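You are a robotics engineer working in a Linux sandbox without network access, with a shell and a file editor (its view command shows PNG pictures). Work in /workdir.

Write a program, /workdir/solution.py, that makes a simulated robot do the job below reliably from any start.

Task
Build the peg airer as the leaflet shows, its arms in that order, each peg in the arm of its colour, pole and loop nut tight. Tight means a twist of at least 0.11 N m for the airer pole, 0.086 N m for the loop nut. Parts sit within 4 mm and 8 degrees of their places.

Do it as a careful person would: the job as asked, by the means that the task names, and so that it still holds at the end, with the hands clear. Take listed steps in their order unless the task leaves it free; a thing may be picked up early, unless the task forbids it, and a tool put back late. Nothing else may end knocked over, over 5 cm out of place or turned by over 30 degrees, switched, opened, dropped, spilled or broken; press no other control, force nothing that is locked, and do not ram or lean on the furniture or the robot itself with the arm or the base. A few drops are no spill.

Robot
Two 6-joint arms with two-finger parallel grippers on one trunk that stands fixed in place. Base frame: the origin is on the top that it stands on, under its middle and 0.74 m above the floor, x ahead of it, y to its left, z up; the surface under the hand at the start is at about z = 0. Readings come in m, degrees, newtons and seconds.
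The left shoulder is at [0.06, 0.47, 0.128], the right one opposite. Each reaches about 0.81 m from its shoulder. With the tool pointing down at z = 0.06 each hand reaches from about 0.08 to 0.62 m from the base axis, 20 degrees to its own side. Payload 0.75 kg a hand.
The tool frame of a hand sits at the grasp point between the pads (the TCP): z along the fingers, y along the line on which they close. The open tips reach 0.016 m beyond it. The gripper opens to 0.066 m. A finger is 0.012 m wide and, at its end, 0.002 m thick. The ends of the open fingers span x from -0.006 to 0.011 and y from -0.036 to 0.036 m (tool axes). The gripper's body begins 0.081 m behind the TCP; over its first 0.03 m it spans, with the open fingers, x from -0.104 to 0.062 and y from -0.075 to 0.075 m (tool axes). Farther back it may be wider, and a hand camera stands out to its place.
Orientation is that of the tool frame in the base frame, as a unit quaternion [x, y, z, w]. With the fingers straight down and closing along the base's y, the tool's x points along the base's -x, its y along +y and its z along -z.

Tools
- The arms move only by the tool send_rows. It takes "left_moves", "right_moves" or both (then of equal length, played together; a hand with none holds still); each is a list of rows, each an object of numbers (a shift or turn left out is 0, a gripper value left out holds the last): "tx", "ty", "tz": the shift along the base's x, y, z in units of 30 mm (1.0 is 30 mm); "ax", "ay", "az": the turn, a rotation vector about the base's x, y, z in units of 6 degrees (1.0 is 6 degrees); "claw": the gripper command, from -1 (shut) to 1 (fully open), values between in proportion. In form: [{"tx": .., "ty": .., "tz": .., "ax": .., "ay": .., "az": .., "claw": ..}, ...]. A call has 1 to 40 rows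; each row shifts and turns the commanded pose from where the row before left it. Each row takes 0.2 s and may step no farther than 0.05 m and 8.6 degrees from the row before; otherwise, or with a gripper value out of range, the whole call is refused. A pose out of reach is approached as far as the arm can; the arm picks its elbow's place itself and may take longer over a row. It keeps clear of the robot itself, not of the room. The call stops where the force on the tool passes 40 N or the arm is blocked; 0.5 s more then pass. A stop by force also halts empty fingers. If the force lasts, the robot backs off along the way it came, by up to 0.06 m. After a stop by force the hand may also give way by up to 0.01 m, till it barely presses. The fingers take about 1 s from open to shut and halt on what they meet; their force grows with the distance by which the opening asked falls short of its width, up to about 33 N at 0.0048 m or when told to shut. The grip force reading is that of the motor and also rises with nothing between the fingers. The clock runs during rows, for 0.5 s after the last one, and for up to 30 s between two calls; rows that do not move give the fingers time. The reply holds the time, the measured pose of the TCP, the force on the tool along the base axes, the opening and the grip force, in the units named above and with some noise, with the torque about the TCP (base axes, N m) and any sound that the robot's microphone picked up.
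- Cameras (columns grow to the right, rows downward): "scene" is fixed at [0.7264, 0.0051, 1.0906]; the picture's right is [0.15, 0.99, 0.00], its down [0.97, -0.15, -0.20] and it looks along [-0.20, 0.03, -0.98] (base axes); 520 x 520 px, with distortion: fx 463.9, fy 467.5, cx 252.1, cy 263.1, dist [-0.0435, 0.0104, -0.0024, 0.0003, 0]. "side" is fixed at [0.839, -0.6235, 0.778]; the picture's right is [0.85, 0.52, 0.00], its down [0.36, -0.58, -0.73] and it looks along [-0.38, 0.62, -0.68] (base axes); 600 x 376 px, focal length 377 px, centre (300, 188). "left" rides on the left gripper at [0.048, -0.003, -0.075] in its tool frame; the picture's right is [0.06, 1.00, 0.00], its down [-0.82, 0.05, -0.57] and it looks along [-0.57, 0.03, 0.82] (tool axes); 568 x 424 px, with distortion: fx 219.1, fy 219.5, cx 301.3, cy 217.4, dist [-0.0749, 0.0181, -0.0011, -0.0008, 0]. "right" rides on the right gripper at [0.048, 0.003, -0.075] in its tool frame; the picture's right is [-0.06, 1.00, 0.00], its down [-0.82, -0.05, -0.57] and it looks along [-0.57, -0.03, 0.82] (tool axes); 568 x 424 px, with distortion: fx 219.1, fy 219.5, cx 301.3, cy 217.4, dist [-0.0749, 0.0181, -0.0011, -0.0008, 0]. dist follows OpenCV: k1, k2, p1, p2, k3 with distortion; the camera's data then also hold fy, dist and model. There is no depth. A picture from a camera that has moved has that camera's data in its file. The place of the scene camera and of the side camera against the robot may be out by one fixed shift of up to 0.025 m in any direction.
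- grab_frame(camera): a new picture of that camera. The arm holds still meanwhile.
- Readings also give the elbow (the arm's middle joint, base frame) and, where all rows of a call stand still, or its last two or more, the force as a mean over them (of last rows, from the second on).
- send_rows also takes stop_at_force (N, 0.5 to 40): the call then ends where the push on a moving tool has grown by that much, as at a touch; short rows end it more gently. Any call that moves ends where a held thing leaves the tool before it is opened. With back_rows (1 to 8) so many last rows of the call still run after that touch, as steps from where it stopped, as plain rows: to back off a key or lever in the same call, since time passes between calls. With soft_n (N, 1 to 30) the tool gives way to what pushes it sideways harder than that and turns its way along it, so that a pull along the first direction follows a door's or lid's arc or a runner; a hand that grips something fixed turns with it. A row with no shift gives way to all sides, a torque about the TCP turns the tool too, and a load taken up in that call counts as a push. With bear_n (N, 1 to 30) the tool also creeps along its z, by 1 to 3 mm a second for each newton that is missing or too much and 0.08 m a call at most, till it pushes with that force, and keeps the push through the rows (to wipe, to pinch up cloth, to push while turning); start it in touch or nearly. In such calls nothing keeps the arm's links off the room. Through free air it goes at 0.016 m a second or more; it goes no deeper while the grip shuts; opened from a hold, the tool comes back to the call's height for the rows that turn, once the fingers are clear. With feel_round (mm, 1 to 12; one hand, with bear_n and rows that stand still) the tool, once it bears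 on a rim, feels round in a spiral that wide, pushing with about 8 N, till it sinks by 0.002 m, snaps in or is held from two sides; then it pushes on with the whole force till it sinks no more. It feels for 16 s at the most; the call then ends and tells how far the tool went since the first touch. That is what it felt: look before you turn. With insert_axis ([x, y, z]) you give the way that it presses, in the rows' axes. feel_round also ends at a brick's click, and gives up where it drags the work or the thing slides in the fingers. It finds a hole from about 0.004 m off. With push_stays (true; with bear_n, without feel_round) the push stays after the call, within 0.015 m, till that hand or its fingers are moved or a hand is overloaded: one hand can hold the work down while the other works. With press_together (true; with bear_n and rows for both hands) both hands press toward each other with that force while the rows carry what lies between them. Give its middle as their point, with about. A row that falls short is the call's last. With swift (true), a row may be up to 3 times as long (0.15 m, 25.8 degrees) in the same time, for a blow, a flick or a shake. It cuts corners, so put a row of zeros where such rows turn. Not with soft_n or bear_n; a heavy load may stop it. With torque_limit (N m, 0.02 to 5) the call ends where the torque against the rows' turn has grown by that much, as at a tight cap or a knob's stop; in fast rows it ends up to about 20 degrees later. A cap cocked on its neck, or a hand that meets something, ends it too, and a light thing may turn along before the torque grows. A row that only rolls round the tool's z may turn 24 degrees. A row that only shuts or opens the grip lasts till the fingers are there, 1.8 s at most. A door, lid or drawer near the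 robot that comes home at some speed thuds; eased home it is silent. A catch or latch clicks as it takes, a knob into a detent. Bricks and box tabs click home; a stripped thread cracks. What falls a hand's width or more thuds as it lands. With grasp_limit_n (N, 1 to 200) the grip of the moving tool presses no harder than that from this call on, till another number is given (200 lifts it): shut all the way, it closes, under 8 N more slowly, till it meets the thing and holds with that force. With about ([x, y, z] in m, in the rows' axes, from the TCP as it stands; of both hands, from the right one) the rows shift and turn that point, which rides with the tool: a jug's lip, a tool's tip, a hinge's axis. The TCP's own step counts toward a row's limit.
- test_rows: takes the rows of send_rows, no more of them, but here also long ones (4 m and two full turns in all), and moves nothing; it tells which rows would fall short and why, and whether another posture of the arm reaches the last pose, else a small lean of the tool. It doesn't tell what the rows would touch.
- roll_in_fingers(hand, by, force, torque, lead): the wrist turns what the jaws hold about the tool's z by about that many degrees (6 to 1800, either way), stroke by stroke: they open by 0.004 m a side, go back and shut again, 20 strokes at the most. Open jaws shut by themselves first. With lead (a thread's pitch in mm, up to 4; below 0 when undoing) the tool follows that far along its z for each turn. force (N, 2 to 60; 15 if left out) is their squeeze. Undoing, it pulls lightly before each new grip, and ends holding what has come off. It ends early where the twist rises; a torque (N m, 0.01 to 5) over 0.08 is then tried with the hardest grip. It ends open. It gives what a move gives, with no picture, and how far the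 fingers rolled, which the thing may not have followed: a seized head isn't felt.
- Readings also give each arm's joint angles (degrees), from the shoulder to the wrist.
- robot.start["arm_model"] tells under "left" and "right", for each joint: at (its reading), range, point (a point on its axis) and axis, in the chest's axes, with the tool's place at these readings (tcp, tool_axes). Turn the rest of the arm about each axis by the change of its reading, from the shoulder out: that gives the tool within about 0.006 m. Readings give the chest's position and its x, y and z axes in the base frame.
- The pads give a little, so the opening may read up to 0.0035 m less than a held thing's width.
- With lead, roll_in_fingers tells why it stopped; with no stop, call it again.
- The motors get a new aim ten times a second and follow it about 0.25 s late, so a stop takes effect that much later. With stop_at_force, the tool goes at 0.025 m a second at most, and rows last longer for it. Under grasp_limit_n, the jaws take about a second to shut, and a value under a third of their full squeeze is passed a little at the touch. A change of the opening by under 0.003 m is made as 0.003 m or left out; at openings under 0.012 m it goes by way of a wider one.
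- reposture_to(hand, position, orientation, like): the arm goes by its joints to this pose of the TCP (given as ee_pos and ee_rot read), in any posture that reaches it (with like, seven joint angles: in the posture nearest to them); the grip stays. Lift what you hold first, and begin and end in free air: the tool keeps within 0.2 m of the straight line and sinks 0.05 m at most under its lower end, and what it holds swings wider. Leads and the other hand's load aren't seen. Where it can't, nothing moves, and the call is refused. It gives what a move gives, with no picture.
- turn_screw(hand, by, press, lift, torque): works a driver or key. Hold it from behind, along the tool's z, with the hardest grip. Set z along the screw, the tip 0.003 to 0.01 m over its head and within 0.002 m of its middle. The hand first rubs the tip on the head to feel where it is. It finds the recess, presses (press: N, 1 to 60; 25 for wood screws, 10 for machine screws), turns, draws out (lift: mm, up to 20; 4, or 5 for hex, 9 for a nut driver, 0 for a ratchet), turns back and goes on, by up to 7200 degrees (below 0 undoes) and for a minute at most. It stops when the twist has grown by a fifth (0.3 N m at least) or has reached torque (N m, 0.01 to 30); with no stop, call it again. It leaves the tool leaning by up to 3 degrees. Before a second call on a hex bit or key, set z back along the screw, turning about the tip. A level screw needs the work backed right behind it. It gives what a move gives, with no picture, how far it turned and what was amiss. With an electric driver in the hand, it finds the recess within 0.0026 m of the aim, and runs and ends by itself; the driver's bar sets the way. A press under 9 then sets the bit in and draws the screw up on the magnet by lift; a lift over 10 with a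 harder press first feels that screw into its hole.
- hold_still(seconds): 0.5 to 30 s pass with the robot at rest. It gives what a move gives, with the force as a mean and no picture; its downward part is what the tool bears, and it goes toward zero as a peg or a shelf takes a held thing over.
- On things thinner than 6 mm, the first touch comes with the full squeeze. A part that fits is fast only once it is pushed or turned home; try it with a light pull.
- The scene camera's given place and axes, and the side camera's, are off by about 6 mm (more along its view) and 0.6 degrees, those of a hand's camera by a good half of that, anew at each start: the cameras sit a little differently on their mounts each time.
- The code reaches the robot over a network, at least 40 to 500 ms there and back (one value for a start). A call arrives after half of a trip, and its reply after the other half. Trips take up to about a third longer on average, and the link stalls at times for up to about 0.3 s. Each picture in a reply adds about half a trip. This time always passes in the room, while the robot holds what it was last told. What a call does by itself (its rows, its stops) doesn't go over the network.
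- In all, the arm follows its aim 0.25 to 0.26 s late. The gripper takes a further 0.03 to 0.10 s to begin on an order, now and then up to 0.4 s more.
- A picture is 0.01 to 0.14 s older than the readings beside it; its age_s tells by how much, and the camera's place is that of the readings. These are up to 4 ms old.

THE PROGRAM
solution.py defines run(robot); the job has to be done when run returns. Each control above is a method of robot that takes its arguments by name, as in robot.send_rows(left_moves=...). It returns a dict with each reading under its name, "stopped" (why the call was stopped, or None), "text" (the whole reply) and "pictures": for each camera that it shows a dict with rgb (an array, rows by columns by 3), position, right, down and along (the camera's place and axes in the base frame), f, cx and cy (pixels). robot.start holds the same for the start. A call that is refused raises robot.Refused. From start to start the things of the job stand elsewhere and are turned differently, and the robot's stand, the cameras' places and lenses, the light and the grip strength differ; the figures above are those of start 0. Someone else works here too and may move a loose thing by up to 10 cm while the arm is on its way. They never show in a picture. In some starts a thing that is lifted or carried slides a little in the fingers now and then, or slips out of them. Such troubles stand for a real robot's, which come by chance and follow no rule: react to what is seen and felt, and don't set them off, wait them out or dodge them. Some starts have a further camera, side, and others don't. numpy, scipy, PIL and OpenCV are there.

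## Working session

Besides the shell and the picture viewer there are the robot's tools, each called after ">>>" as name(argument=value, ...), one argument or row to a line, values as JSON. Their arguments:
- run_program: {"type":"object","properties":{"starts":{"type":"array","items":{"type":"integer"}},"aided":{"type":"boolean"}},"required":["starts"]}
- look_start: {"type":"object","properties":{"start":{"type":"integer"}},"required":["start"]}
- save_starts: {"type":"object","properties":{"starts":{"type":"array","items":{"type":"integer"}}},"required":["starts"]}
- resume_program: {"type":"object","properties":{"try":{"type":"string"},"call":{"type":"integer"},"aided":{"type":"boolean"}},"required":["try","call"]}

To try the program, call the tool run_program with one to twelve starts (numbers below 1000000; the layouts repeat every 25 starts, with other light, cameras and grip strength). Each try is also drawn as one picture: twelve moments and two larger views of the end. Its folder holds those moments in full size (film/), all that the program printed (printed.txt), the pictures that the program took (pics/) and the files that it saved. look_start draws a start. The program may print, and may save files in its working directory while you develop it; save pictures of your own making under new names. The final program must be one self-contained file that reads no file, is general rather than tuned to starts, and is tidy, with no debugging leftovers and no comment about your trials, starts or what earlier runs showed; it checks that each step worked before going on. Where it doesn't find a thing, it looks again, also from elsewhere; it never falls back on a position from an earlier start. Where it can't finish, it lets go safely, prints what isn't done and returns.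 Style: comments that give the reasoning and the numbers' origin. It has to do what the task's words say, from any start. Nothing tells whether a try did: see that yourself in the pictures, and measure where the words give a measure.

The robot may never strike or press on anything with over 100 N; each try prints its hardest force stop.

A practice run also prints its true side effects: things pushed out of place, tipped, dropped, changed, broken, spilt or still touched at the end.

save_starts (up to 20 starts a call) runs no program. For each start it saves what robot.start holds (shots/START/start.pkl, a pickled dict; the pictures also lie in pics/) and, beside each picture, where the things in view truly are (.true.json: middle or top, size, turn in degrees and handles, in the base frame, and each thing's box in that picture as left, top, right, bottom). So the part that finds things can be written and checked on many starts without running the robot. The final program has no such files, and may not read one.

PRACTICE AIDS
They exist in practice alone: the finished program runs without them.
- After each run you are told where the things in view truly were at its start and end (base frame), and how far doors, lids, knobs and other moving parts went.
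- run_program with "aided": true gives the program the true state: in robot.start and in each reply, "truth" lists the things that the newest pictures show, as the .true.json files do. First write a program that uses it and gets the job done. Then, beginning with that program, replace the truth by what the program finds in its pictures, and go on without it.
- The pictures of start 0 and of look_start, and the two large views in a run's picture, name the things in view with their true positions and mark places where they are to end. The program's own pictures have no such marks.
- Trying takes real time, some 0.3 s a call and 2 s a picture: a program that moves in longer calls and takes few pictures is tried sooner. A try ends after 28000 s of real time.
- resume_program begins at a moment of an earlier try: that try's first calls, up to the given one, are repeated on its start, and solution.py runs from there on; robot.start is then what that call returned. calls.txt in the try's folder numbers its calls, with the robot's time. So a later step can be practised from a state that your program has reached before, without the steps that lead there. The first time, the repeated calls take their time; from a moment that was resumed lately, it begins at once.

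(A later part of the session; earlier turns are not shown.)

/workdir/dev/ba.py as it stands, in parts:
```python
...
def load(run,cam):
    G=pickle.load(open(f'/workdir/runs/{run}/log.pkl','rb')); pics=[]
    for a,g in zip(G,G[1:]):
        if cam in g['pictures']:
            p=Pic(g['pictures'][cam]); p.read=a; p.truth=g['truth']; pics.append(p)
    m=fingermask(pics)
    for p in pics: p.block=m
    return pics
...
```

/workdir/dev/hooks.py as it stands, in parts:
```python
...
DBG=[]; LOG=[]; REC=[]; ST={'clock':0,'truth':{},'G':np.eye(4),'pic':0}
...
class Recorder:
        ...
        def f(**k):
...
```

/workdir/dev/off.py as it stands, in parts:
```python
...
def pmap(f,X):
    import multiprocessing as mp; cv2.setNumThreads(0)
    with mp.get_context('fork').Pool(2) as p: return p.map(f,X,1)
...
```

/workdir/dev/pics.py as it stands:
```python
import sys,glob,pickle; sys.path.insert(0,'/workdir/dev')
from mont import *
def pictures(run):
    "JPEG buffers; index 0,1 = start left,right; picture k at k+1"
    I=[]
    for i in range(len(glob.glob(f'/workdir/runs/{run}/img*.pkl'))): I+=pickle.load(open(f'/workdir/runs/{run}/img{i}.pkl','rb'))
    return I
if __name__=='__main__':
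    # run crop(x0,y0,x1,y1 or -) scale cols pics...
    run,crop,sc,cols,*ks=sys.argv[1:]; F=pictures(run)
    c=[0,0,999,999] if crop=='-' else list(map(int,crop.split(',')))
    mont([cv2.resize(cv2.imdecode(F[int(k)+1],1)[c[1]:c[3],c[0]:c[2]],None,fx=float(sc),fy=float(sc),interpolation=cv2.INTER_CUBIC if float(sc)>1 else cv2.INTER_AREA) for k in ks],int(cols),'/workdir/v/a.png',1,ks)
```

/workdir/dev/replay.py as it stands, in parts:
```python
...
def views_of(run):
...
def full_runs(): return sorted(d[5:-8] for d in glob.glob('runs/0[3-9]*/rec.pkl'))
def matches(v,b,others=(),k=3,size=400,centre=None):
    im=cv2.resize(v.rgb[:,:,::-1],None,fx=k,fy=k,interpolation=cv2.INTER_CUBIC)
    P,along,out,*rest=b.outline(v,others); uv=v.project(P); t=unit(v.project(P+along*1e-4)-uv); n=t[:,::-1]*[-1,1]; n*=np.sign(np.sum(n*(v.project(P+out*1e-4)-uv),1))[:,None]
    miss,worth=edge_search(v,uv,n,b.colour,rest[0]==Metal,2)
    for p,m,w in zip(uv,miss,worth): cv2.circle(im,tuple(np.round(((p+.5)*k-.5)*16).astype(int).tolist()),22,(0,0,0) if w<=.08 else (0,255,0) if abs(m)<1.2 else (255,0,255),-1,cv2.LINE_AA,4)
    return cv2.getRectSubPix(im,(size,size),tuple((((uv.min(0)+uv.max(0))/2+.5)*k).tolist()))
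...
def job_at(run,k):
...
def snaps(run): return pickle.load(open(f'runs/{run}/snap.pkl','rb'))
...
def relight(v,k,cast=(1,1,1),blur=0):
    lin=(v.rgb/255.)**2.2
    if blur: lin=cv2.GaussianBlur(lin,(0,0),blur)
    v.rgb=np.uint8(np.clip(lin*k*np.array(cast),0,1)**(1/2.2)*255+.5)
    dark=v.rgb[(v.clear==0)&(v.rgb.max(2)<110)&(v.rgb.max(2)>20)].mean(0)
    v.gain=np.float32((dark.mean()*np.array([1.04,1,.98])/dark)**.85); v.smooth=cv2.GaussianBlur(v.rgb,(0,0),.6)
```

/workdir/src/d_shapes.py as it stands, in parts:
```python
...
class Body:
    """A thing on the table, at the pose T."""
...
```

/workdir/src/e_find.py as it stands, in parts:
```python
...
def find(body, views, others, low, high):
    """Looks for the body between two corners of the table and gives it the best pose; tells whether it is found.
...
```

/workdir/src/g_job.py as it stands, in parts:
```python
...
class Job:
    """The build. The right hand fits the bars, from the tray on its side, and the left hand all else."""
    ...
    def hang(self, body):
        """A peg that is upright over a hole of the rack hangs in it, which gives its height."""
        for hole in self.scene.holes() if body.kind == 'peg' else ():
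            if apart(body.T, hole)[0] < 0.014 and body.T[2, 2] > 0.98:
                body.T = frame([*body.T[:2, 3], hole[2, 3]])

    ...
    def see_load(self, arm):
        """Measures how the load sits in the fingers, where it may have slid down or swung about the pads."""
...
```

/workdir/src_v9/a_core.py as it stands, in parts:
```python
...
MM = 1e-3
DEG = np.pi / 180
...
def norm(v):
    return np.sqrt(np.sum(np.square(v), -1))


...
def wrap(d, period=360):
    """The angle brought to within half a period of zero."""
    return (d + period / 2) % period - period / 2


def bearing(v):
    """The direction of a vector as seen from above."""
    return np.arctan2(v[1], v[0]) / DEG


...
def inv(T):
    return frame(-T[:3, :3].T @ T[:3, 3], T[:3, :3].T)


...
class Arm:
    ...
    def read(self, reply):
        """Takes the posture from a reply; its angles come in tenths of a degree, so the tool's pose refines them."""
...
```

```bash
cd /workdir && cat > /tmp/t30.py <<'E'
exec(open('/workdir/dev/replay.py').read())
note=lambda *a:0
I=[]
def note_fit(b,s,fits,*x): print('   ',[ (round(f[0],1),round(f[1],2),f[2]) for f in fits])
for run,k in (('043_start307',78),('043_start307',79),('044_start400',81),('044_start400',82)):
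    J,v=job_at(run,k); b=v.arm.load
    if b is None: continue
    g=v.arm.gripped
    print(run,k,b, (inv(g)).round(3)[:3,2])
    try: J.see_load(v.arm)
    except Trouble as t: print(t)
    print('tilt',np.arccos(b.T[2,2])/DEG)
    I.append(matches(v,b,J.scene.things,3,450))
cv2.imwrite('v/a.png',np.hstack(I))
E
python3 /tmp/t30.py; grep -n -A12 "mount white nut" runs/044_start400/log.txt | cut -c1-200;  grep -n -A12 "mount white nut" runs/043_start307/log.txt | cut -c1-200
```

```text
043_start307 78 white nut [-0.365  0.005 -0.931]
    [(np.float64(5.4), np.float64(0.33), 43), (np.float64(5.4), np.float64(0.48), 40), (np.float64(-2.8), np.float64(0.26), 46)]
tilt 10.988306496609196
044_start400 81 white nut [ 0.028  0.01  -1.   ]
    [(np.float64(20.0), np.float64(0.7), 40), (np.float64(7.0), np.float64(0.51), 39), (np.float64(23.0), np.float64(0.84), 44)]
tilt 11.51456266110003
044_start400 82 white nut [ 0.028  0.01  -1.   ]
    [(np.float64(21.0), np.float64(0.72), 40), (np.float64(4.4), np.float64(0.46), 37), (np.float64(22.2), np.float64(0.84), 43)]
tilt 12.586629058109724
205:858 c485 p78 mount white nut
206-858 c485 p78 direct white nut 5.29 10 (0.008, False) 0 False
207-866 c487 p79 refit white nut 0.9  55 [ 1.6 1.4 0. 0. -0. -1.6]
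208-874 c493 p79 settle 4 [-0.2 1.1 -0.6]
209-875 c494 p79 grip white nut 23.5
210-884 c498 p80 refit white nut 0.41 [3, 4, -5] 36 [ 0.7 -0.6 0.4 -0.5 -11.6 0.2]
211-884 c498 p80 refit slate disc 0.45  35 [ 0.2 0.12 0.01 0. -0. 0. ]
212-886 c500 p81 refit white nut 0.48 [13, 4, 7] 41 [ 0.01 -0.13 0.17 -0.54 -0.09 0.08]
213-886 c500 p81 refit slate disc 0.4  62 [ 0.83 -0.43 0.01 -0. -0. 0.05]
214-887 c501 p81 settle 1 [-0.4 0.4 2.3]
215-894 c508 p81 seat 7 [2.1, -1.4, -4.8, -4.7] [[-0.0, -0.4, -4.7, 0.0]] floor -6.0
216-895 c510 p82 refit white nut 0.46 [12, 6, 5] 41 [ 0. -0.15 0.19 -0.56 -0.13 0.04]
217-895 c510 p82 height [-0.2 -1.1 7.7] True
190:869 c478 p74 mount white nut
191-869 c478 p74 direct white nut 5.29 10 (0.008, False) 0 False
192-878 c480 p75 refit white nut 0.91  52 [-1.9 0.5 0.1 0. 0. 1.1]
193-886 c485 p75 settle 3 [ 0.2 0.63 -0.47]
194-888 c486 p75 grip white nut 23.8
195-896 c490 p76 refit white nut 0.46 [3, -1, -2, -3, 1, 7] 33 [-1.2 0.1 -0.2 -0.3 11.4 0. ]
196-896 c490 p76 refit slate disc 0.49  32 [ 0.34 -0.74 0.01 -0. -0. 0. ]
197-899 c492 p77 refit white nut 0.28 [3, -5, -14, -11, 2, -7] 35 [-0.7 0.1 -1.3 0.1 -1. 0. ]
198-899 c492 p77 refit white nut 0.28 [3, -4, -5, -8, 2, -7, -7, -13, -12] 35 [-0.7 0.1 -1.3 0.1 -1. 0. ]
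199-899 c492 p77 refit slate disc 0.52  66 [ 0.1 -1.4 0. -0. 0. 0. ]
200-904 c495 p77 settle 3 [ 0.5 -0. -1.8]
201-911 c501 p77 seat 6 [3.6, -0.0, -3.6] [[0.2, 0.2, -4.7, 0.0]] floor -6.0
202-912 c503 p78 refit white nut 0.26 [2, -3, -2, -8, -1, -6] 33 [-0.06 0.1 -0.8 0.04 -0.77 -0.01]
```

View /workdir/v/a.png

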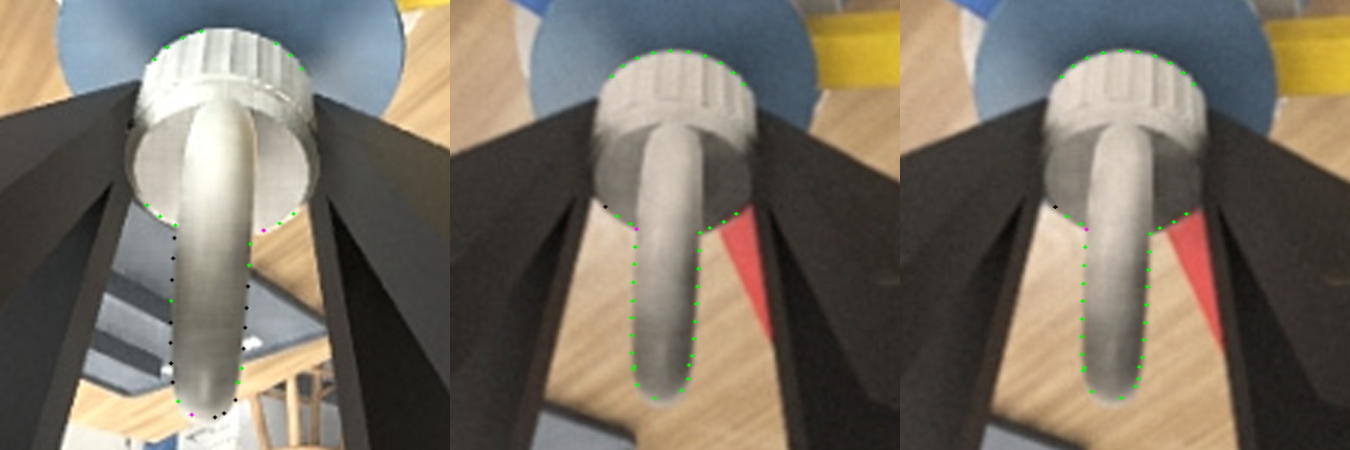

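```bash
cd /workdir && cat src/e_find.py src/c_calib.py; cat dev/off.py; ls /tmp/t*.py; cat dev/hooks.py
```

```text
# ---------------------------------------------------------------- finding things

CELL = 3 * MM
# How each thing can rest, as laid out and then as fallen: its pose (a tray's floor is 4 mm up), the turns about the
# vertical that are worth trying, and how far it may tilt.
RESTS = {
    'foot': [(frame(), [0], 0)],
    'pole': [(frame(Z * 4 * MM), [0], 0.3), (frame(Z * 13 * MM, ry(90)), range(0, 360, 8), 3)],
    'hub': [(frame(Z * 4 * MM), range(0, 72, 9), 0.3)],
    'disc': [(frame(Z * 4 * MM), [0], 0.3)],
    'nut': [(frame(Z * 4 * MM), range(0, 180, 20), 0.3), (frame(Z * 16 * MM, rx(100)), range(0, 360, 15), 8)],
    'arm': [(frame(Z * 6 * MM), range(0, 360, 6), 0.5), (frame(Z * MM, ry(7.5)), range(0, 360, 6), 4),
            (frame(Z * 9 * MM, ry(-4) @ rx(90)), range(0, 360, 6), 4),
            (frame(Z * 9 * MM, ry(-4) @ rx(-90)), range(0, 360, 6), 4),
            (frame(Z * 34 * MM, rx(180)), range(0, 360, 6), 4)],
    'peg': [(frame(Z * 2 * MM), [0], 0.5), (frame(Z * 8 * MM, ry(85)), range(0, 360, 15), 8),
            (frame(Z * 78 * MM, rx(180)), [0], 0.5)],
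    'parts tray': [(frame(), range(-90, 90, 5), 0), (frame(), range(90, 270, 5), 0)],
    'arm tray': [(frame(), range(-90, 90, 5), 0)],
}


def layers(body, views, others, ground):
    """A function of height: how much of the body's colour the views agree on, over each ground cell.

    Only at a thing's true height do views from different places agree. The leaflet's drawings and known things of the
    same colour are masked out, and views from over 0.4 m away count for little.
    """
    images = []
    for view in views:
        clear = np.float32(view.clear)
        for other in others:
            if other is not body and (other.colour == body.colour or other.kind == 'leaflet'):
                C = apply(inv(view.T) @ other.T, other.points)
                C = C[C[:, 2] > 0.03]
                if len(C) > 2:
                    hull = cv2.convexHull(np.int32(view.pixels(C)))
                    cv2.polylines(cv2.fillConvexPoly(clear, hull, 0), [hull], True, 0, 5)
        images.append(np.dstack([likeness(body.colour, view.balanced(view.smooth)) * clear, clear]))

    @functools.cache
    def layer(height):
        total = np.full(ground.shape[:2] + (2,), [0, 0.15])
        for view, image in zip(views, images):
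            C = apply(inv(view.T), ground + Z * height)
            total += sample(image, view.pixels(C)) * ((C[..., 2] > 0.03) / (1 + (norm(C) / 0.4) ** 6))[..., None]
        return np.float32(total[..., 0] / total[..., 1])
    return layer


def grown(cells):
    """Each level of cells, widened by three cells all round."""
    return np.array([cv2.dilate(level, cv2.getStructuringElement(cv2.MORPH_ELLIPSE, (7, 7))) for level in cells])


def slices(body, pose):
    """Level slices through a resting body as matched filters: positive in it, negative in a band round it."""
    extent = apply(pose, np.concatenate([solid.edges(X + Z)[0] for solid in body.drawn]))
    n = int(norm(extent[:, :2]).max() / CELL) + 5
    heights = np.arange(2 * MM, extent[:, 2].max(), 7 * MM)
    z, x, y = np.meshgrid(heights, *[np.arange(-n, n + 1) * CELL] * 2, indexing='ij')
    P = apply(inv(pose), np.stack([x, y, z], -1))
    inside = np.zeros(z.shape, np.float32)
    for solid in body.drawn:
        inside[solid.distance(P) < 0] = not isinstance(solid, Pocket)
    band = grown(inside) * (1 - np.maximum.accumulate(inside))
    inside *= grown(band)
    return [(h, level) for h, level in zip(heights, inside / inside.sum() - 0.8 * band / band.sum()) if level.any()], n


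def find(body, views, others, low, high):
    """Looks for the body between two corners of the table and gives it the best pose; tells whether it is found.

    For each way of resting, the three best matches by colour are fitted by their outline in the nearest views.
    """
    x, y = np.meshgrid(np.arange(low[0], high[0], CELL), np.arange(low[1], high[1], CELL), indexing='ij')
    ground = np.dstack([x, y, 0 * x])
    layer = layers(body, views, others, ground)
    top, found = 0.08, [(0, 0, body.T)]
    for fallen, (pose, turns, tilt) in enumerate(RESTS[body.kind]):
        filters, n = slices(body, pose)
        turners = [cv2.getRotationMatrix2D((n, n), turn, 1) for turn in turns]
        scores = np.array([sum(cv2.filter2D(layer(h), -1, cv2.warpAffine(level, M, level.shape),
                                            borderType=cv2.BORDER_REPLICATE) for h, level in filters) for M in turners])
        top = max(top, scores.max())
        for _ in range(3):
            k, i, j = np.unravel_index(scores.argmax(), scores.shape)
            score, body.T = scores[k, i, j], frame(ground[i, j], rz(turns[k])) @ pose
            if score < 0.6 * top:
                break
            scores[:, norm(ground - ground[i, j]) < 0.02] = -1
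            near = sorted((view for view in views if len(body.outline(view, others)[0]) > 12),
                          key=lambda view: norm(view.T[:3, 3] - body.T[:3, 3]))[:7]
            support, _ = fit([body], near, (8, 8, 3 if tilt else 0, tilt, tilt, 8), others)
            if tilt > 1:
                support, _ = fit([body], near, (8,) * 6, others, frame(apply(body.T, body.points.mean(0))))
            sunk = apply(body.T, body.points)[:, 2].min() < -5 * MM
            # Glare and labels are white, too, so white parts need the best outline.
            if not sunk and support > (0.6 if body.colour == 'white' else 0.35 if score > 0.4 else 0.5):
                found.append((support + 0.6 * score - 0.1 * bool(fallen), support, body.T))
            DBG.append((round(float(score), 2), round(float(support), 2)))
        _, support, body.T = max(found, key=first)
        if support > 0.78 and not fallen:
            break
    return support > 0


def read_leaflet(points, views):
    """The leaflet as a body, and the bars' colours in its figure from above, anticlockwise; None if it isn't seen.

    The sheet leans at 60 degrees in front of the trunk, and its plane is the one that the features there lie in.
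    """
    normal, offset = main_plane(points[(abs(points - [0.2, 0, 0.16]) < [0.2, 0.35, 0.13]).all(1)], 60)
    across = unit(np.cross(Z, normal))
    sheet = frame(X * offset / normal[0], np.c_[across, np.cross(normal, across), normal])
    # Flatten its lowest 110 mm, at a pixel a millimetre and with the paper made white, from the three sharpest views.
    x, y = np.meshgrid(np.arange(-350, 351), np.arange(110))
    pages, sharpness = [], []
    for view in views:
        C = apply(inv(view.T) @ sheet, np.dstack([x, y, 0 * x]) * MM)
        uv = view.pixels(C)
        seen = view.shows(uv) & (C[..., 2] > 0)
        page = np.float32(np.log(view.colours(uv) + 5))
        pages.append(page - cv2.blur(cv2.dilate(cv2.blur(page, (5, 5)), np.ones((41, 41))), (21, 21)))
        sharpness.append(seen * (view.T[:3, 3] @ normal - offset) / norm(C) ** 2)
    page = np.median(np.take_along_axis(np.array(pages), np.argsort(sharpness, 0)[-3:, ..., None], 0), 0)
    # The figure is a star: a dark disc of 16 mm radius, with five spokes from 20 to 38 mm out.
    x, y = np.meshgrid(*[np.arange(-39, 40)] * 2)
    out, turn = np.hypot(x, y), np.arctan2(y, x) / DEG + 90
    spokes = (abs(wrap(turn, 72)) * DEG * out < 3) & (abs(out - 29) < 9)
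    match = cv2.matchTemplate(np.float32(-page.mean(2)), np.float32(spokes * 0.6 + (out < 16)), cv2.TM_CCOEFF_NORMED)
    _, score, _, (i, j) = cv2.minMaxLoc(match)
    inks = [page[j:j + 79, i:i + 79][spokes & (abs(wrap(turn - 72 * k)) < 36)].mean(0) for k in range(5)]
    # The five inks average out to about grey, so taking their mean off removes any cast that is left.
    hues = np.array([bearing([r - g, g - b]) for r, g, b in inks - np.mean(inks, 0)])
    order = min(itertools.permutations(COLOURS), key=lambda order: norm(wrap(hues - [HUES[c][0] for c in order])))
    note('leaflet', score, j, hues, order)
    if score < 0.6:
        return None, None
    # The star is printed 133 mm to the right of the sheet's middle.
    return Body('leaflet', 'paper', sheet @ frame(X * (i + 39 - 350 - 133) * MM)), order


# ---------------------------------------------------------------- self-calibration

# An arm's unknown errors and their likely size, after the robot's description: its base's shift (3) and tilt (2), the
# joints' zeros (6), and its camera's shift (3) and turn (3) on the mount.
CAL_SPREAD = np.r_[np.full(3, 5 * MM), np.array([0.5, 0.5, 1, 1, 1, 3, 2, 3]) * DEG,
                   np.full(3, 4 * MM), np.full(3, 0.35 * DEG)]


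def bare_wood(view):
    """The mask of what has the table top's colour."""
    r, g, b = np.moveaxis(np.log(cv2.blur(view.rgb, (3, 3)) * view.gain + 1), 2, 0)
    return cv2.erode(np.uint8((abs(g - b - 0.22) < 0.13) & (abs(r - g - 0.11) < 0.14)) & view.clear, np.ones((9, 9)))


def matched_rays(views):
    """Features that two views share: which views, the ray in each, and whether the feature is on wood."""
    sift, found = cv2.SIFT_create(1200, contrastThreshold=0.012), []
    for view in views:
        points, marks = sift.detectAndCompute(cv2.cvtColor(view.rgb, cv2.COLOR_RGB2GRAY), view.clear)
        # OpenCV's SIFT reports places a quarter of a pixel too far right and down.
        uv = np.array([p.pt for p in points]) - 0.25
        found.append((view.rays(uv), np.sqrt(marks / marks.sum(1, keepdims=True)), sample(bare_wood(view), uv) > 0))
    which, rays, wooden = [], [], []
    for i, j in itertools.combinations(range(len(views)), 2):
        gap = 1 - found[i][1] @ found[j][1].T
        best, nearest = gap.argmin(1), np.partition(gap, 1, axis=1)
        sure = (nearest[:, 0] < 0.6 * nearest[:, 1]) & (gap.argmin(0)[best] == np.arange(len(best)))
        which += [(i, j)] * sure.sum()
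        rays.append(np.stack([found[i][0][sure], found[j][0][best[sure]]], 1))
        wooden.append(found[i][2][sure] & found[j][2][best[sure]])
    return np.array(which), np.concatenate(rays), np.concatenate(wooden)


def calibrate(arms, views):
    """Finds the arms' errors that make the rays to each shared feature meet, and returns those features' places.

    Rays alone cannot tell what is level, so the wood's grain is also held to z = 0, once it is sharp enough.
    """
    which, rays, wooden = matched_rays(views)
    spread = np.tile(CAL_SPREAD, 2)

    def meet(x):
        """For errors x: the rays' misses in pixels, where they meet, how far away, and the sine of their angle."""
        cal = dict(zip(arms, (x * spread).reshape(2, -1)))
        T = np.array([view.arm.camera(view.q, cal[view.arm]) for view in views])
        a, b = np.einsum('nkij,nkj->kni', T[which, :3, :3], rays)
        start, end = T[which.T, :3, 3]
        base = end - start
        skew = np.sum(base * np.cross(a, b), 1) / np.hypot(norm(np.cross(base, a)), norm(np.cross(base, b)))
        on_top = start + a * (start[:, 2] / np.maximum(-a[:, 2], 0.1))[:, None]
        off_top = np.sum(unit(on_top - end) * unit(np.cross(b, np.cross(base, b))), 1) / np.sqrt(2)
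        across = np.cross(a, b)
        depth = np.sum(np.cross(base, b) * across, 1) / np.maximum(np.sum(across ** 2, 1), 1e-9)
        return np.r_[skew, off_top] * views[0].focal[0], start + a * depth[:, None], depth, norm(across)

    x = np.zeros(len(spread))
    # Gauss-Newton steps; the misses that still count (scale, in pixels) narrow down, which sheds false matches.
    for scale in (12, 8, 6, 4, 3, 2, 1.5, 1, 1, 1, 0.7, 0.7, 0.7, 0.5, 0.5, 0.5, 0.5, 0.5):
        miss, points, depth, parallax = meet(x)
        n = len(points)
        weight = (depth > 0.1) / (1 + (miss[:n] / scale / 2) ** 2) ** 2
        flat = np.zeros(n)
        if scale <= 1:
            good = (weight > 0.5) & (parallax > 0.15) & (abs(points[:, 2]) < 0.03) & wooden
            normal, offset = main_plane(points[good], 0)
            flat = weight * good / (1 + ((points @ normal - offset) / (3 * MM)) ** 2) ** 2
        weight = np.r_[weight, flat]
        J = np.array([meet(x + step)[0] - miss for step in np.eye(len(x)) * 1e-3]).T / 1e-3
        prior = (2 * scale) ** 2
        x -= np.linalg.solve(J.T @ (J * weight[:, None]) + prior * np.eye(len(x)), J.T @ (weight * miss) + prior * x)
    for arm, cal in zip(arms, (x * spread).reshape(2, -1)):
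        arm.cal = cal
    for view in views:
        view.place()
    note('matches', n, (weight[:n] > 0.5).sum(), (flat > 0.3).sum(), np.median(abs(miss[:n])))
    return points[(weight[:n] > 0.5) & (parallax > 0.15)]


def main_plane(P, slope):
    """The plane (upward normal, offset) that most of the points lie in, of about that slope in degrees."""
    three = P[np.random.default_rng(0).integers(len(P), size=(400, 3))]
    normals = unit(np.cross(three[:, 1] - three[:, 0], three[:, 2] - three[:, 0]))
    near = abs(P @ normals.T - np.sum(normals * three[:, 0], 1)) < 2.5 * MM
    P = P[near[:, np.argmax(near.sum(0) * (abs(np.arccos(abs(normals[:, 2])) / DEG - slope) < 5))]]
    normal = np.linalg.eigh(np.cov(P.T))[1][:, 0]
    normal *= np.sign(normal[2])
    return normal, normal @ P.mean(0)
import os; os.environ['OMP_NUM_THREADS']=os.environ['OPENBLAS_NUM_THREADS']='1'
import sys,glob,time,json,itertools; sys.path.insert(0,'/workdir/dev'); os.chdir('/workdir')
for _f in sorted(glob.glob('src/*.py'))+['dev/aid.py']: exec(compile(open(_f).read(),_f,'exec'))
from mont import mont
import tr
SC=np.r_[[MM]*3,[DEG]*8,[MM]*3,[DEG]*3]
def survey_runs(): return sorted([d[5:-8] for d in glob.glob('runs/02[7-9]_*/log.pkl')],key=lambda d:int(d.split('start')[1]))
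def load(run):
    S,L=pickle.load(open(f'runs/{run}/log.pkl','rb')); A={n:Arm(None,n,S) for n in ('left','right')}; V=[]; T={t['name']:t for t in S['truth']}
    rd=lambda f:cv2.imread(f)[:,:,::-1]
    for n in A: View(A[n],dict(S['pictures'][n],rgb=rd(f'runs/{run}/pics/000_{n}.png')))
    F=[f for f in sorted(glob.glob(f'runs/{run}/pics/*.png')) if '000_' not in f.split('/')[-1]]
    for f,(n,r,g) in zip(F,L):
        A[n].read(r); v=View(A[n],dict(g['pictures'][n],rgb=rd(f))); v.truth={t['name']:t for t in g['truth']}; T.update(v.truth); V.append(v)
    return list(A.values()),V,T
def cached(run,redo=False):
    A,V,T=load(run); f=f'cache/{run}.pkl'
    if redo or not os.path.exists(f):
        P=calibrate(A,V); pickle.dump(([a.cal for a in A],P),open(f,'wb'))
    C,P=pickle.load(open(f,'rb'))
    for a,c in zip(A,C): a.cal=c
    for v in V: v.place()
    return A,V,T,P
def pmap(f,X):
    import multiprocessing as mp; cv2.setNumThreads(0)
    with mp.get_context('fork').Pool(2) as p: return p.map(f,X,1)
def bodies_from(T):
    B={}
    for n,t in T.items():
        F=frame(t['centre'][:2]+[t['foot_top_z'][0]],rz(t['yaw'])); k=n.split()[-1]; c=n.split()[0]
        if t['tilt']>5 or k=='leaflet': continue
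        if k=='tray': k=n[6:]; c='grey'; F=F@frame(R=rz(-90*(k=='parts tray')))
        if k=='arm': F=F@frame([-.068,0,0])
        if k=='hub': F=F@frame(R=rz(-18))
        B[n]=Body(k,{'foot':'slate','disc':'slate','hub':'white','nut':'white','pole':'white'}.get(k,c),F)
    return B
def rigid(P,Q):
    "2D rigid transform taking P to Q"
    p,q=P[:,:2].mean(0),Q[:,:2].mean(0); a=np.angle(np.sum(((Q[:,:2]-q)@[1,1j])*np.conj((P[:,:2]-p)@[1,1j]))); R=rz(a/DEG)
    return frame(np.r_[q,0]-R@np.r_[p,0],R)
def overlay(v,B,others=(),k=2,box=None):
    im=cv2.resize(v.rgb[:,:,::-1],None,fx=k,fy=k,interpolation=cv2.INTER_CUBIC)
    for b in B:
        for p in v.project(b.outline(v,others)[0]): cv2.circle(im,tuple(np.round(((p+.5)*k-.5)*16).astype(int).tolist()),14,(0,0,0),-1,cv2.LINE_AA,4)
    if box is not None: im=cv2.getRectSubPix(im,(box[1],box[1]),tuple(((v.project(box[0])+.5)*k).tolist()))
    return im
/tmp/t.py
/tmp/t1.py
/tmp/t10.py
/tmp/t11.py
/tmp/t12.py
/tmp/t13.py
/tmp/t14.py
/tmp/t15.py
/tmp/t16.py
/tmp/t17.py
/tmp/t18.py
/tmp/t19.py
/tmp/t2.py
/tmp/t20.py
/tmp/t21.py
/tmp/t22.py
/tmp/t23.py
/tmp/t24.py
/tmp/t25.py
/tmp/t26.py
/tmp/t27.py
/tmp/t28.py
/tmp/t29.py
/tmp/t3.py
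/tmp/t30.py
/tmp/t4.py
/tmp/t5.py
/tmp/t6.py
/tmp/t7.py
/tmp/t8.py
/tmp/t9.py

import pickle, traceback, time
np.set_printoptions(precision=4, suppress=True, linewidth=400)
DBG=[]; LOG=[]; REC=[]; ST={'clock':0,'truth':{},'G':np.eye(4),'pic':0}
def note(*a):
    s=' '.join(' '.join(str(np.round(x,1 if isinstance(x,np.ndarray) and abs(x).max()>1 else 2) if isinstance(x,(np.ndarray,float)) else x).split()) for x in a)
    LOG.append(f"{ST['clock']:.0f} c{len(REC)} p{ST['pic']} {s}")
TR=[]
def trace(*a): TR.append(np.round(np.r_[a]/MM,1).tolist())
def traced():
    s=f"{len(TR)} {[t[2] for t in TR[::2]]} {TR[-1:]}"; TR.clear(); return s
def note_fit(bodies,support,fits,pivot,poses,before):
    P = frame(before[0][:3, 3]) if pivot is None else pivot
    note('  refit', 'airer' if len(bodies) > 2 else bodies[0], float(support), [round(f[0]) for f in fits] if len(fits) > 1 else '', fits[0][2] - 5, untwist(inv(P) @ poses[0] @ inv(before[0]) @ P) / np.repeat([MM, DEG], 3))
MID={'arm':(.068,0,.016),'peg':(0,0,.038),'foot':(0,0,.016),'hub':(0,0,.0185),'disc':(0,0,.006),'nut':(0,0,.025),'pole':(0,0,.076),'parts tray':(0,0,.037),'arm tray':(0,0,.012)}
def true_of(b): return next((t for n,t in ST['truth'].items() if n.endswith(b.kind) and (b.colour not in COLOURS or b.colour in n)),None)
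def spy(tag,b):
    if tag=='survey':
        B=[t for t in b.scene.things if t.kind in MID and 'tray' not in t.kind and true_of(t)]
        if B:
            P=np.array([apply(t.T,MID[t.kind]) for t in B])[:,:2]; Q=np.array([true_of(t)['centre'] for t in B])[:,:2]
            ok=norm(P-Q-np.median(P-Q,0))<.02; note('survey wrong',[(str(t),(t.T[:3,3]/MM).round().tolist(),round(t.T[2,2],2),true_of(t)['centre']) for t,o in zip(B,ok) if not o]); P,Q=P[ok],Q[ok]
            p,q=P.mean(0),Q.mean(0); R=rz(np.angle(np.sum(((Q-q)@[1,1j])*np.conj((P-p)@[1,1j])))/DEG); ST['G']=frame(np.r_[q,0]-R@np.r_[p,0],R)
        return
    t=true_of(b)
    if t and t['pic']==ST['pic']: LOG[-1]+=f" | err {((apply(ST['G']@b.T,MID[b.kind])-t['centre'])/MM).round(1).tolist()} tilt {np.arccos(min(b.T[2,2],1))/DEG:.0f}/{t['tilt']}"
def peek(J,pair):
    if 'truth' in J.robot.start:
        out=[]
        for n,p in zip(('right','left'),pair):
            J.robot.grab_frame(camera=n); SNAP.append(dict(SNAP[-1],by=('peek','')))
            out+=[(t['centre'][2],t['tilt']) if t and t['pic']==ST['pic'] else None for t in (true_of(p),true_of(J.bars[J.pegs.index(p)]))]
        note('    true',*out,true_of(J.foot)['tilt'])
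IMG=[]; SNAP=[]
def jpg(rgb): return cv2.imencode('.jpg',np.ascontiguousarray(rgb[:,:,::-1]),[cv2.IMWRITE_JPEG_QUALITY,96,cv2.IMWRITE_JPEG_SAMPLING_FACTOR,cv2.IMWRITE_JPEG_SAMPLING_FACTOR_444])[1]
plain_look=Job.look
def look(J,arm):
    import sys
    v=plain_look(J,arm); f=sys._getframe(1)
    SNAP.append(dict(by=(f.f_code.co_name,f.f_back.f_code.co_name),things=[(t.kind,t.colour,t.T) for t in J.scene.things],built=[str(b) for b in J.built],loose=[str(b) for b in J.loose],load=arm.load and str(arm.load),gripped=arm.gripped,places={str(b):T for b,T in J.places.items()},cal=[a.cal for a in J.arms],G=ST['G']))
    return v
Job.look=look
class Recorder:
    def __init__(s,robot): s.r=robot; s.start=robot.start; s.Refused=robot.Refused; s.first=s.strip(robot.start)
    def strip(s,r): return {**r,'pictures':{c:{k:v for k,v in p.items() if k!='rgb'} for c,p in r.get('pictures',{}).items()}}
    def __getattr__(s,n):
        def f(**k):
            t0=time.time(); slip=n=='send_rows' and ST.get('slip') and len(list(k.values())[0])>6
            if slip:
                (key,rows),=k.items(); m=int(RNG.integers(1,min(len(rows),13))); ST['slip']=False; note('INJECT slip',m)
                k={key:rows[:m-1]+[dict(rows[m-1],claw=ST['open']),rows[m],{'tx':0.},{'tx':0.},{'claw':-1.}]}
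            if n=='send_rows' and ST.get('lift') and len(list(k.values())[0])>6:
                (key,rows),=k.items(); ST['lift']=False; slip=True; note('INJECT lift')
                k={key:[dict(rows[0],claw=-.15),*rows[1:4],{'tx':0.},{'claw':-1.},*rows[4:6]]}
            r=getattr(s.r,n)(**k)
            if slip: r['stopped']='injected'
            r=r; r['wall']=(t0,time.time(),time.process_time()); REC.append((n,k,s.strip(r))); ST['clock']=r.get('clock',ST['clock'])
            if n=='grab_frame':
                ST['pic']+=1; IMG.append(jpg(r['pictures'][k['camera']]['rgb']))
                for t in r.get('truth',()): ST['truth'][t['name']]=dict(t,pic=ST['pic'])
            for key in r:
                if 'sound' in key or 'heard' in key: note('SOUND',r[key])
            if ST['clock']>LIMIT: raise RuntimeError('time limit')
            return r
        return f
LIMIT=2400; DROPS={}; MODES={}; RNG=np.random.default_rng()
plain_carry=Job.carry
def carry(J,arm,goal,rise):
    todo=DROPS.get(arm.load.kind)
    if todo and todo.pop(0):
        if max(abs(J.arms[arm is J.left].q-PARK)[:3])>25: J.move(J.arms[arm is J.left],PARK,False)
        ST['slip']=True; ST['open']=float(min(1,2*(arm.width+.008)/OPEN-1))
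    return plain_carry(J,arm,goal,rise)
Job.carry=carry
plain_withdraw=Job.withdraw
def withdraw(J,arm):
    if arm.load and DROPS.pop('lift '+arm.load.kind,0): ST['lift']=True
    return plain_withdraw(J,arm)
Job.withdraw=withdraw
def scatter(J):
    DROPS.update(pole=[1],hub=[1],disc=[1],nut=[1],arm=[1]*5,peg=[1]*5); J.stand_airer(frame(J.scene.canopy.T[:3,3],rz(265))); foot=J.foot.T
    for b in [J.pole,J.hub,J.nut,J.disc,*J.pegs[:2],*J.bars[:4]]:
        arm=J.right if b.kind=='arm' else J.left; goal=foot@J.places[J.bars[0] if b.kind=='arm' else b]; rise=SEATS[b.kind].clear+HOVER
        try:
            plan=cheapest(J.scene.picks(arm,b,GRIPS[b.kind][0]),J.scene.mounts(arm,b,goal,rise)[0][1])
            if plan[0]<np.inf and J.take(arm,b,plan[1]): J.withdraw(arm); J.carry(arm,goal,rise); arm.load=None; arm.jaws(OPEN)
        except Trouble as t: note('TROUBLE',t); J.back_off(arm)
    note('SCATTERED')
    for arm in J.arms[::-1]:
        for q in SURVEY*[-arm.sign,1,1,-arm.sign,1,-arm.sign]:
            try: J.move(arm,q); J.look(arm)
            except Trouble: pass
    raise RuntimeError('scattered')
plain_run=run
def run(robot):
    rec=Recorder(robot); feet=[tuple(t['centre'][:2]) for t in robot.start.get('truth',()) if t['name']=='airer foot']
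    mode=MODES.get(feet[0] if feet else None,MODES.get('else'))
    if mode=='scatter': Job.clear_spot=scatter
    elif mode: DROPS.update(mode)
    try: plain_run(rec)
    except Exception: note(traceback.format_exc()); print(traceback.format_exc()[-300:])
    open('log.txt','w').write('\n'.join(LOG)+'\n'); pickle.dump((rec.first,REC),open('rec.pkl','wb'))
    IMG[:0]=[jpg(robot.start['pictures'][n]['rgb']) for n in ('left','right')]; pickle.dump(SNAP,open('snap.pkl','wb'))
    for i in range(0,len(IMG),120): pickle.dump(IMG[i:i+120],open(f'img{i//120}.pkl','wb'))
    print([l.split(' ',3)[3] for l in LOG if 'TROUBLE' in l][:4])
```

```bash
cd /workdir && cat > /tmp/t31.py <<'E'
exec(open('/workdir/dev/replay.py').read())
note=lambda *a:0
K=float(sys.argv[1]); BL=float(sys.argv[2])
def one(run):
    V=views_of(run)[1:25]; S=snaps(run)
    if len(S)<26: return run,'short'
    old={f'{c} {k}':T for k,c,T in S[24]['things']}
    if K!=1 or BL:
        for v in V: relight(v,K,blur=BL)
    f=pickle.load(open(f'runs/{run}/rec.pkl','rb'))[0]
    class R: start=f
    J=Job(R); things=J.scene.things=[Body('leaflet','paper',old['paper leaflet'])]
    left,right=[[v for v in V if v.arm.name==n] for n in ('left','right')]; out=[]; sup=[]
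    for bodies,pictures,low,high in (([J.foot],V,(0.25,-0.25),(0.7,0.25)),([J.trays[1],*J.bars],right,(0.25,-0.65),(0.78,0)),([J.trays[0],J.hub,J.pole,J.nut,J.disc,*J.pegs],left,(0.22,0),(0.78,0.62))):
        for b in bodies:
            DBG.clear(); ok=find(b,pictures,things,low,high)
            if b.colour=='white': sup.append(list(map(lambda x:x[1],DBG)))
            if not ok:
                out.append((str(b),'lost',list(DBG)[:3])); 
                if str(b) not in old: continue
                b.T=old[str(b)]
            J.hang(b); things.append(b)
            if str(b) in old:
                d=norm((b.T-old[str(b)])[:3,3])/MM; a=wrap(bearing(b.T[:3,0])-bearing(old[str(b)][:3,0]),{'hub':72,'nut':180}.get(b.kind,360))
                if d>2.5 or (abs(a)>5 and b.kind in('hub','nut','arm')): out.append((str(b),round(d,1),round(a)))
    return run,sup,out
R=[r for r in full_runs() if r[:3] in sys.argv[3:]]
for o in pmap(one,R): print(*o)
E
time python3 /tmp/t31.py 1 0 043 044 2>&1 | cut -c1-300
```

```text
043_start301 [[0.97], [0.96, 0.35, 0.26], [0.86, 0.29]] []
043_start302 [[0.98], [0.97, 0.37], [0.95, 0.33]] []
043_start303 [[0.97], [0.96, 0.33, 0.15], [0.86, 0.29, 0.26]] []
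043_start307 [[0.98], [0.97, 0.4, 0.21], [0.93, 0.28]] []
043_start308 [[0.98], [0.96, 0.34, 0.3], [0.85, 0.33, 0.31]] []
043_start309 [[0.97], [0.96, 0.38], [0.88, 0.29]] []
043_start310 [[0.99], [0.96, 0.35], [0.9, 0.43, 0.25]] []
043_start311 [[0.99], [0.96, 0.45, 0.24], [0.95, 0.31]] []
043_start313 [[0.97], [0.98, 0.44], [0.92]] []
043_start319 [[0.98], [0.96, 0.31, 0.23], [0.88, 0.17, 0.15]] []
043_start320 [[0.97], [0.95, 0.3, 0.16], [0.86, 0.43]] []
043_start321 [[0.95], [0.47, 0.95], [0.93]] []
044_start400 [[0.97], [0.96, 0.39], [0.93]] []
044_start404 [[0.97], [0.94, 0.41], [0.93]] []
044_start405 [[0.97], [0.96, 0.32], [0.88, 0.22, 0.21]] []
044_start406 [[0.98], [0.98, 0.38, 0.12], [0.91, 0.36, 0.1]] []
044_start412 [[0.96], [0.96, 0.37], [0.93, 0.29]] []
044_start414 [[0.99], [0.96, 0.33, 0.16], [0.91, 0.17, 0.25]] []
044_start415 [[0.99], [0.97, 0.42], [0.93]] []
044_start416 [[0.97], [0.96, 0.4, 0.25], [0.86, 0.41, 0.31]] []
044_start417 [[0.98], [0.96, 0.37], [0.92, 0.41]] []
044_start418 [[0.96], [0.96, 0.21, 0.34], [0.83, 0.19, 0.22]] [('white nut', np.float64(0.8), -9)]
044_start422 [[0.98], [0.92, 0.27, 0.13], [0.84, 0.28]] []
044_start423 [[0.96], [0.96, 0.4], [0.93, 0.26, 0.27]] []
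real	4m33.811s
user	8m50.797s
sys	0m3.377s
```

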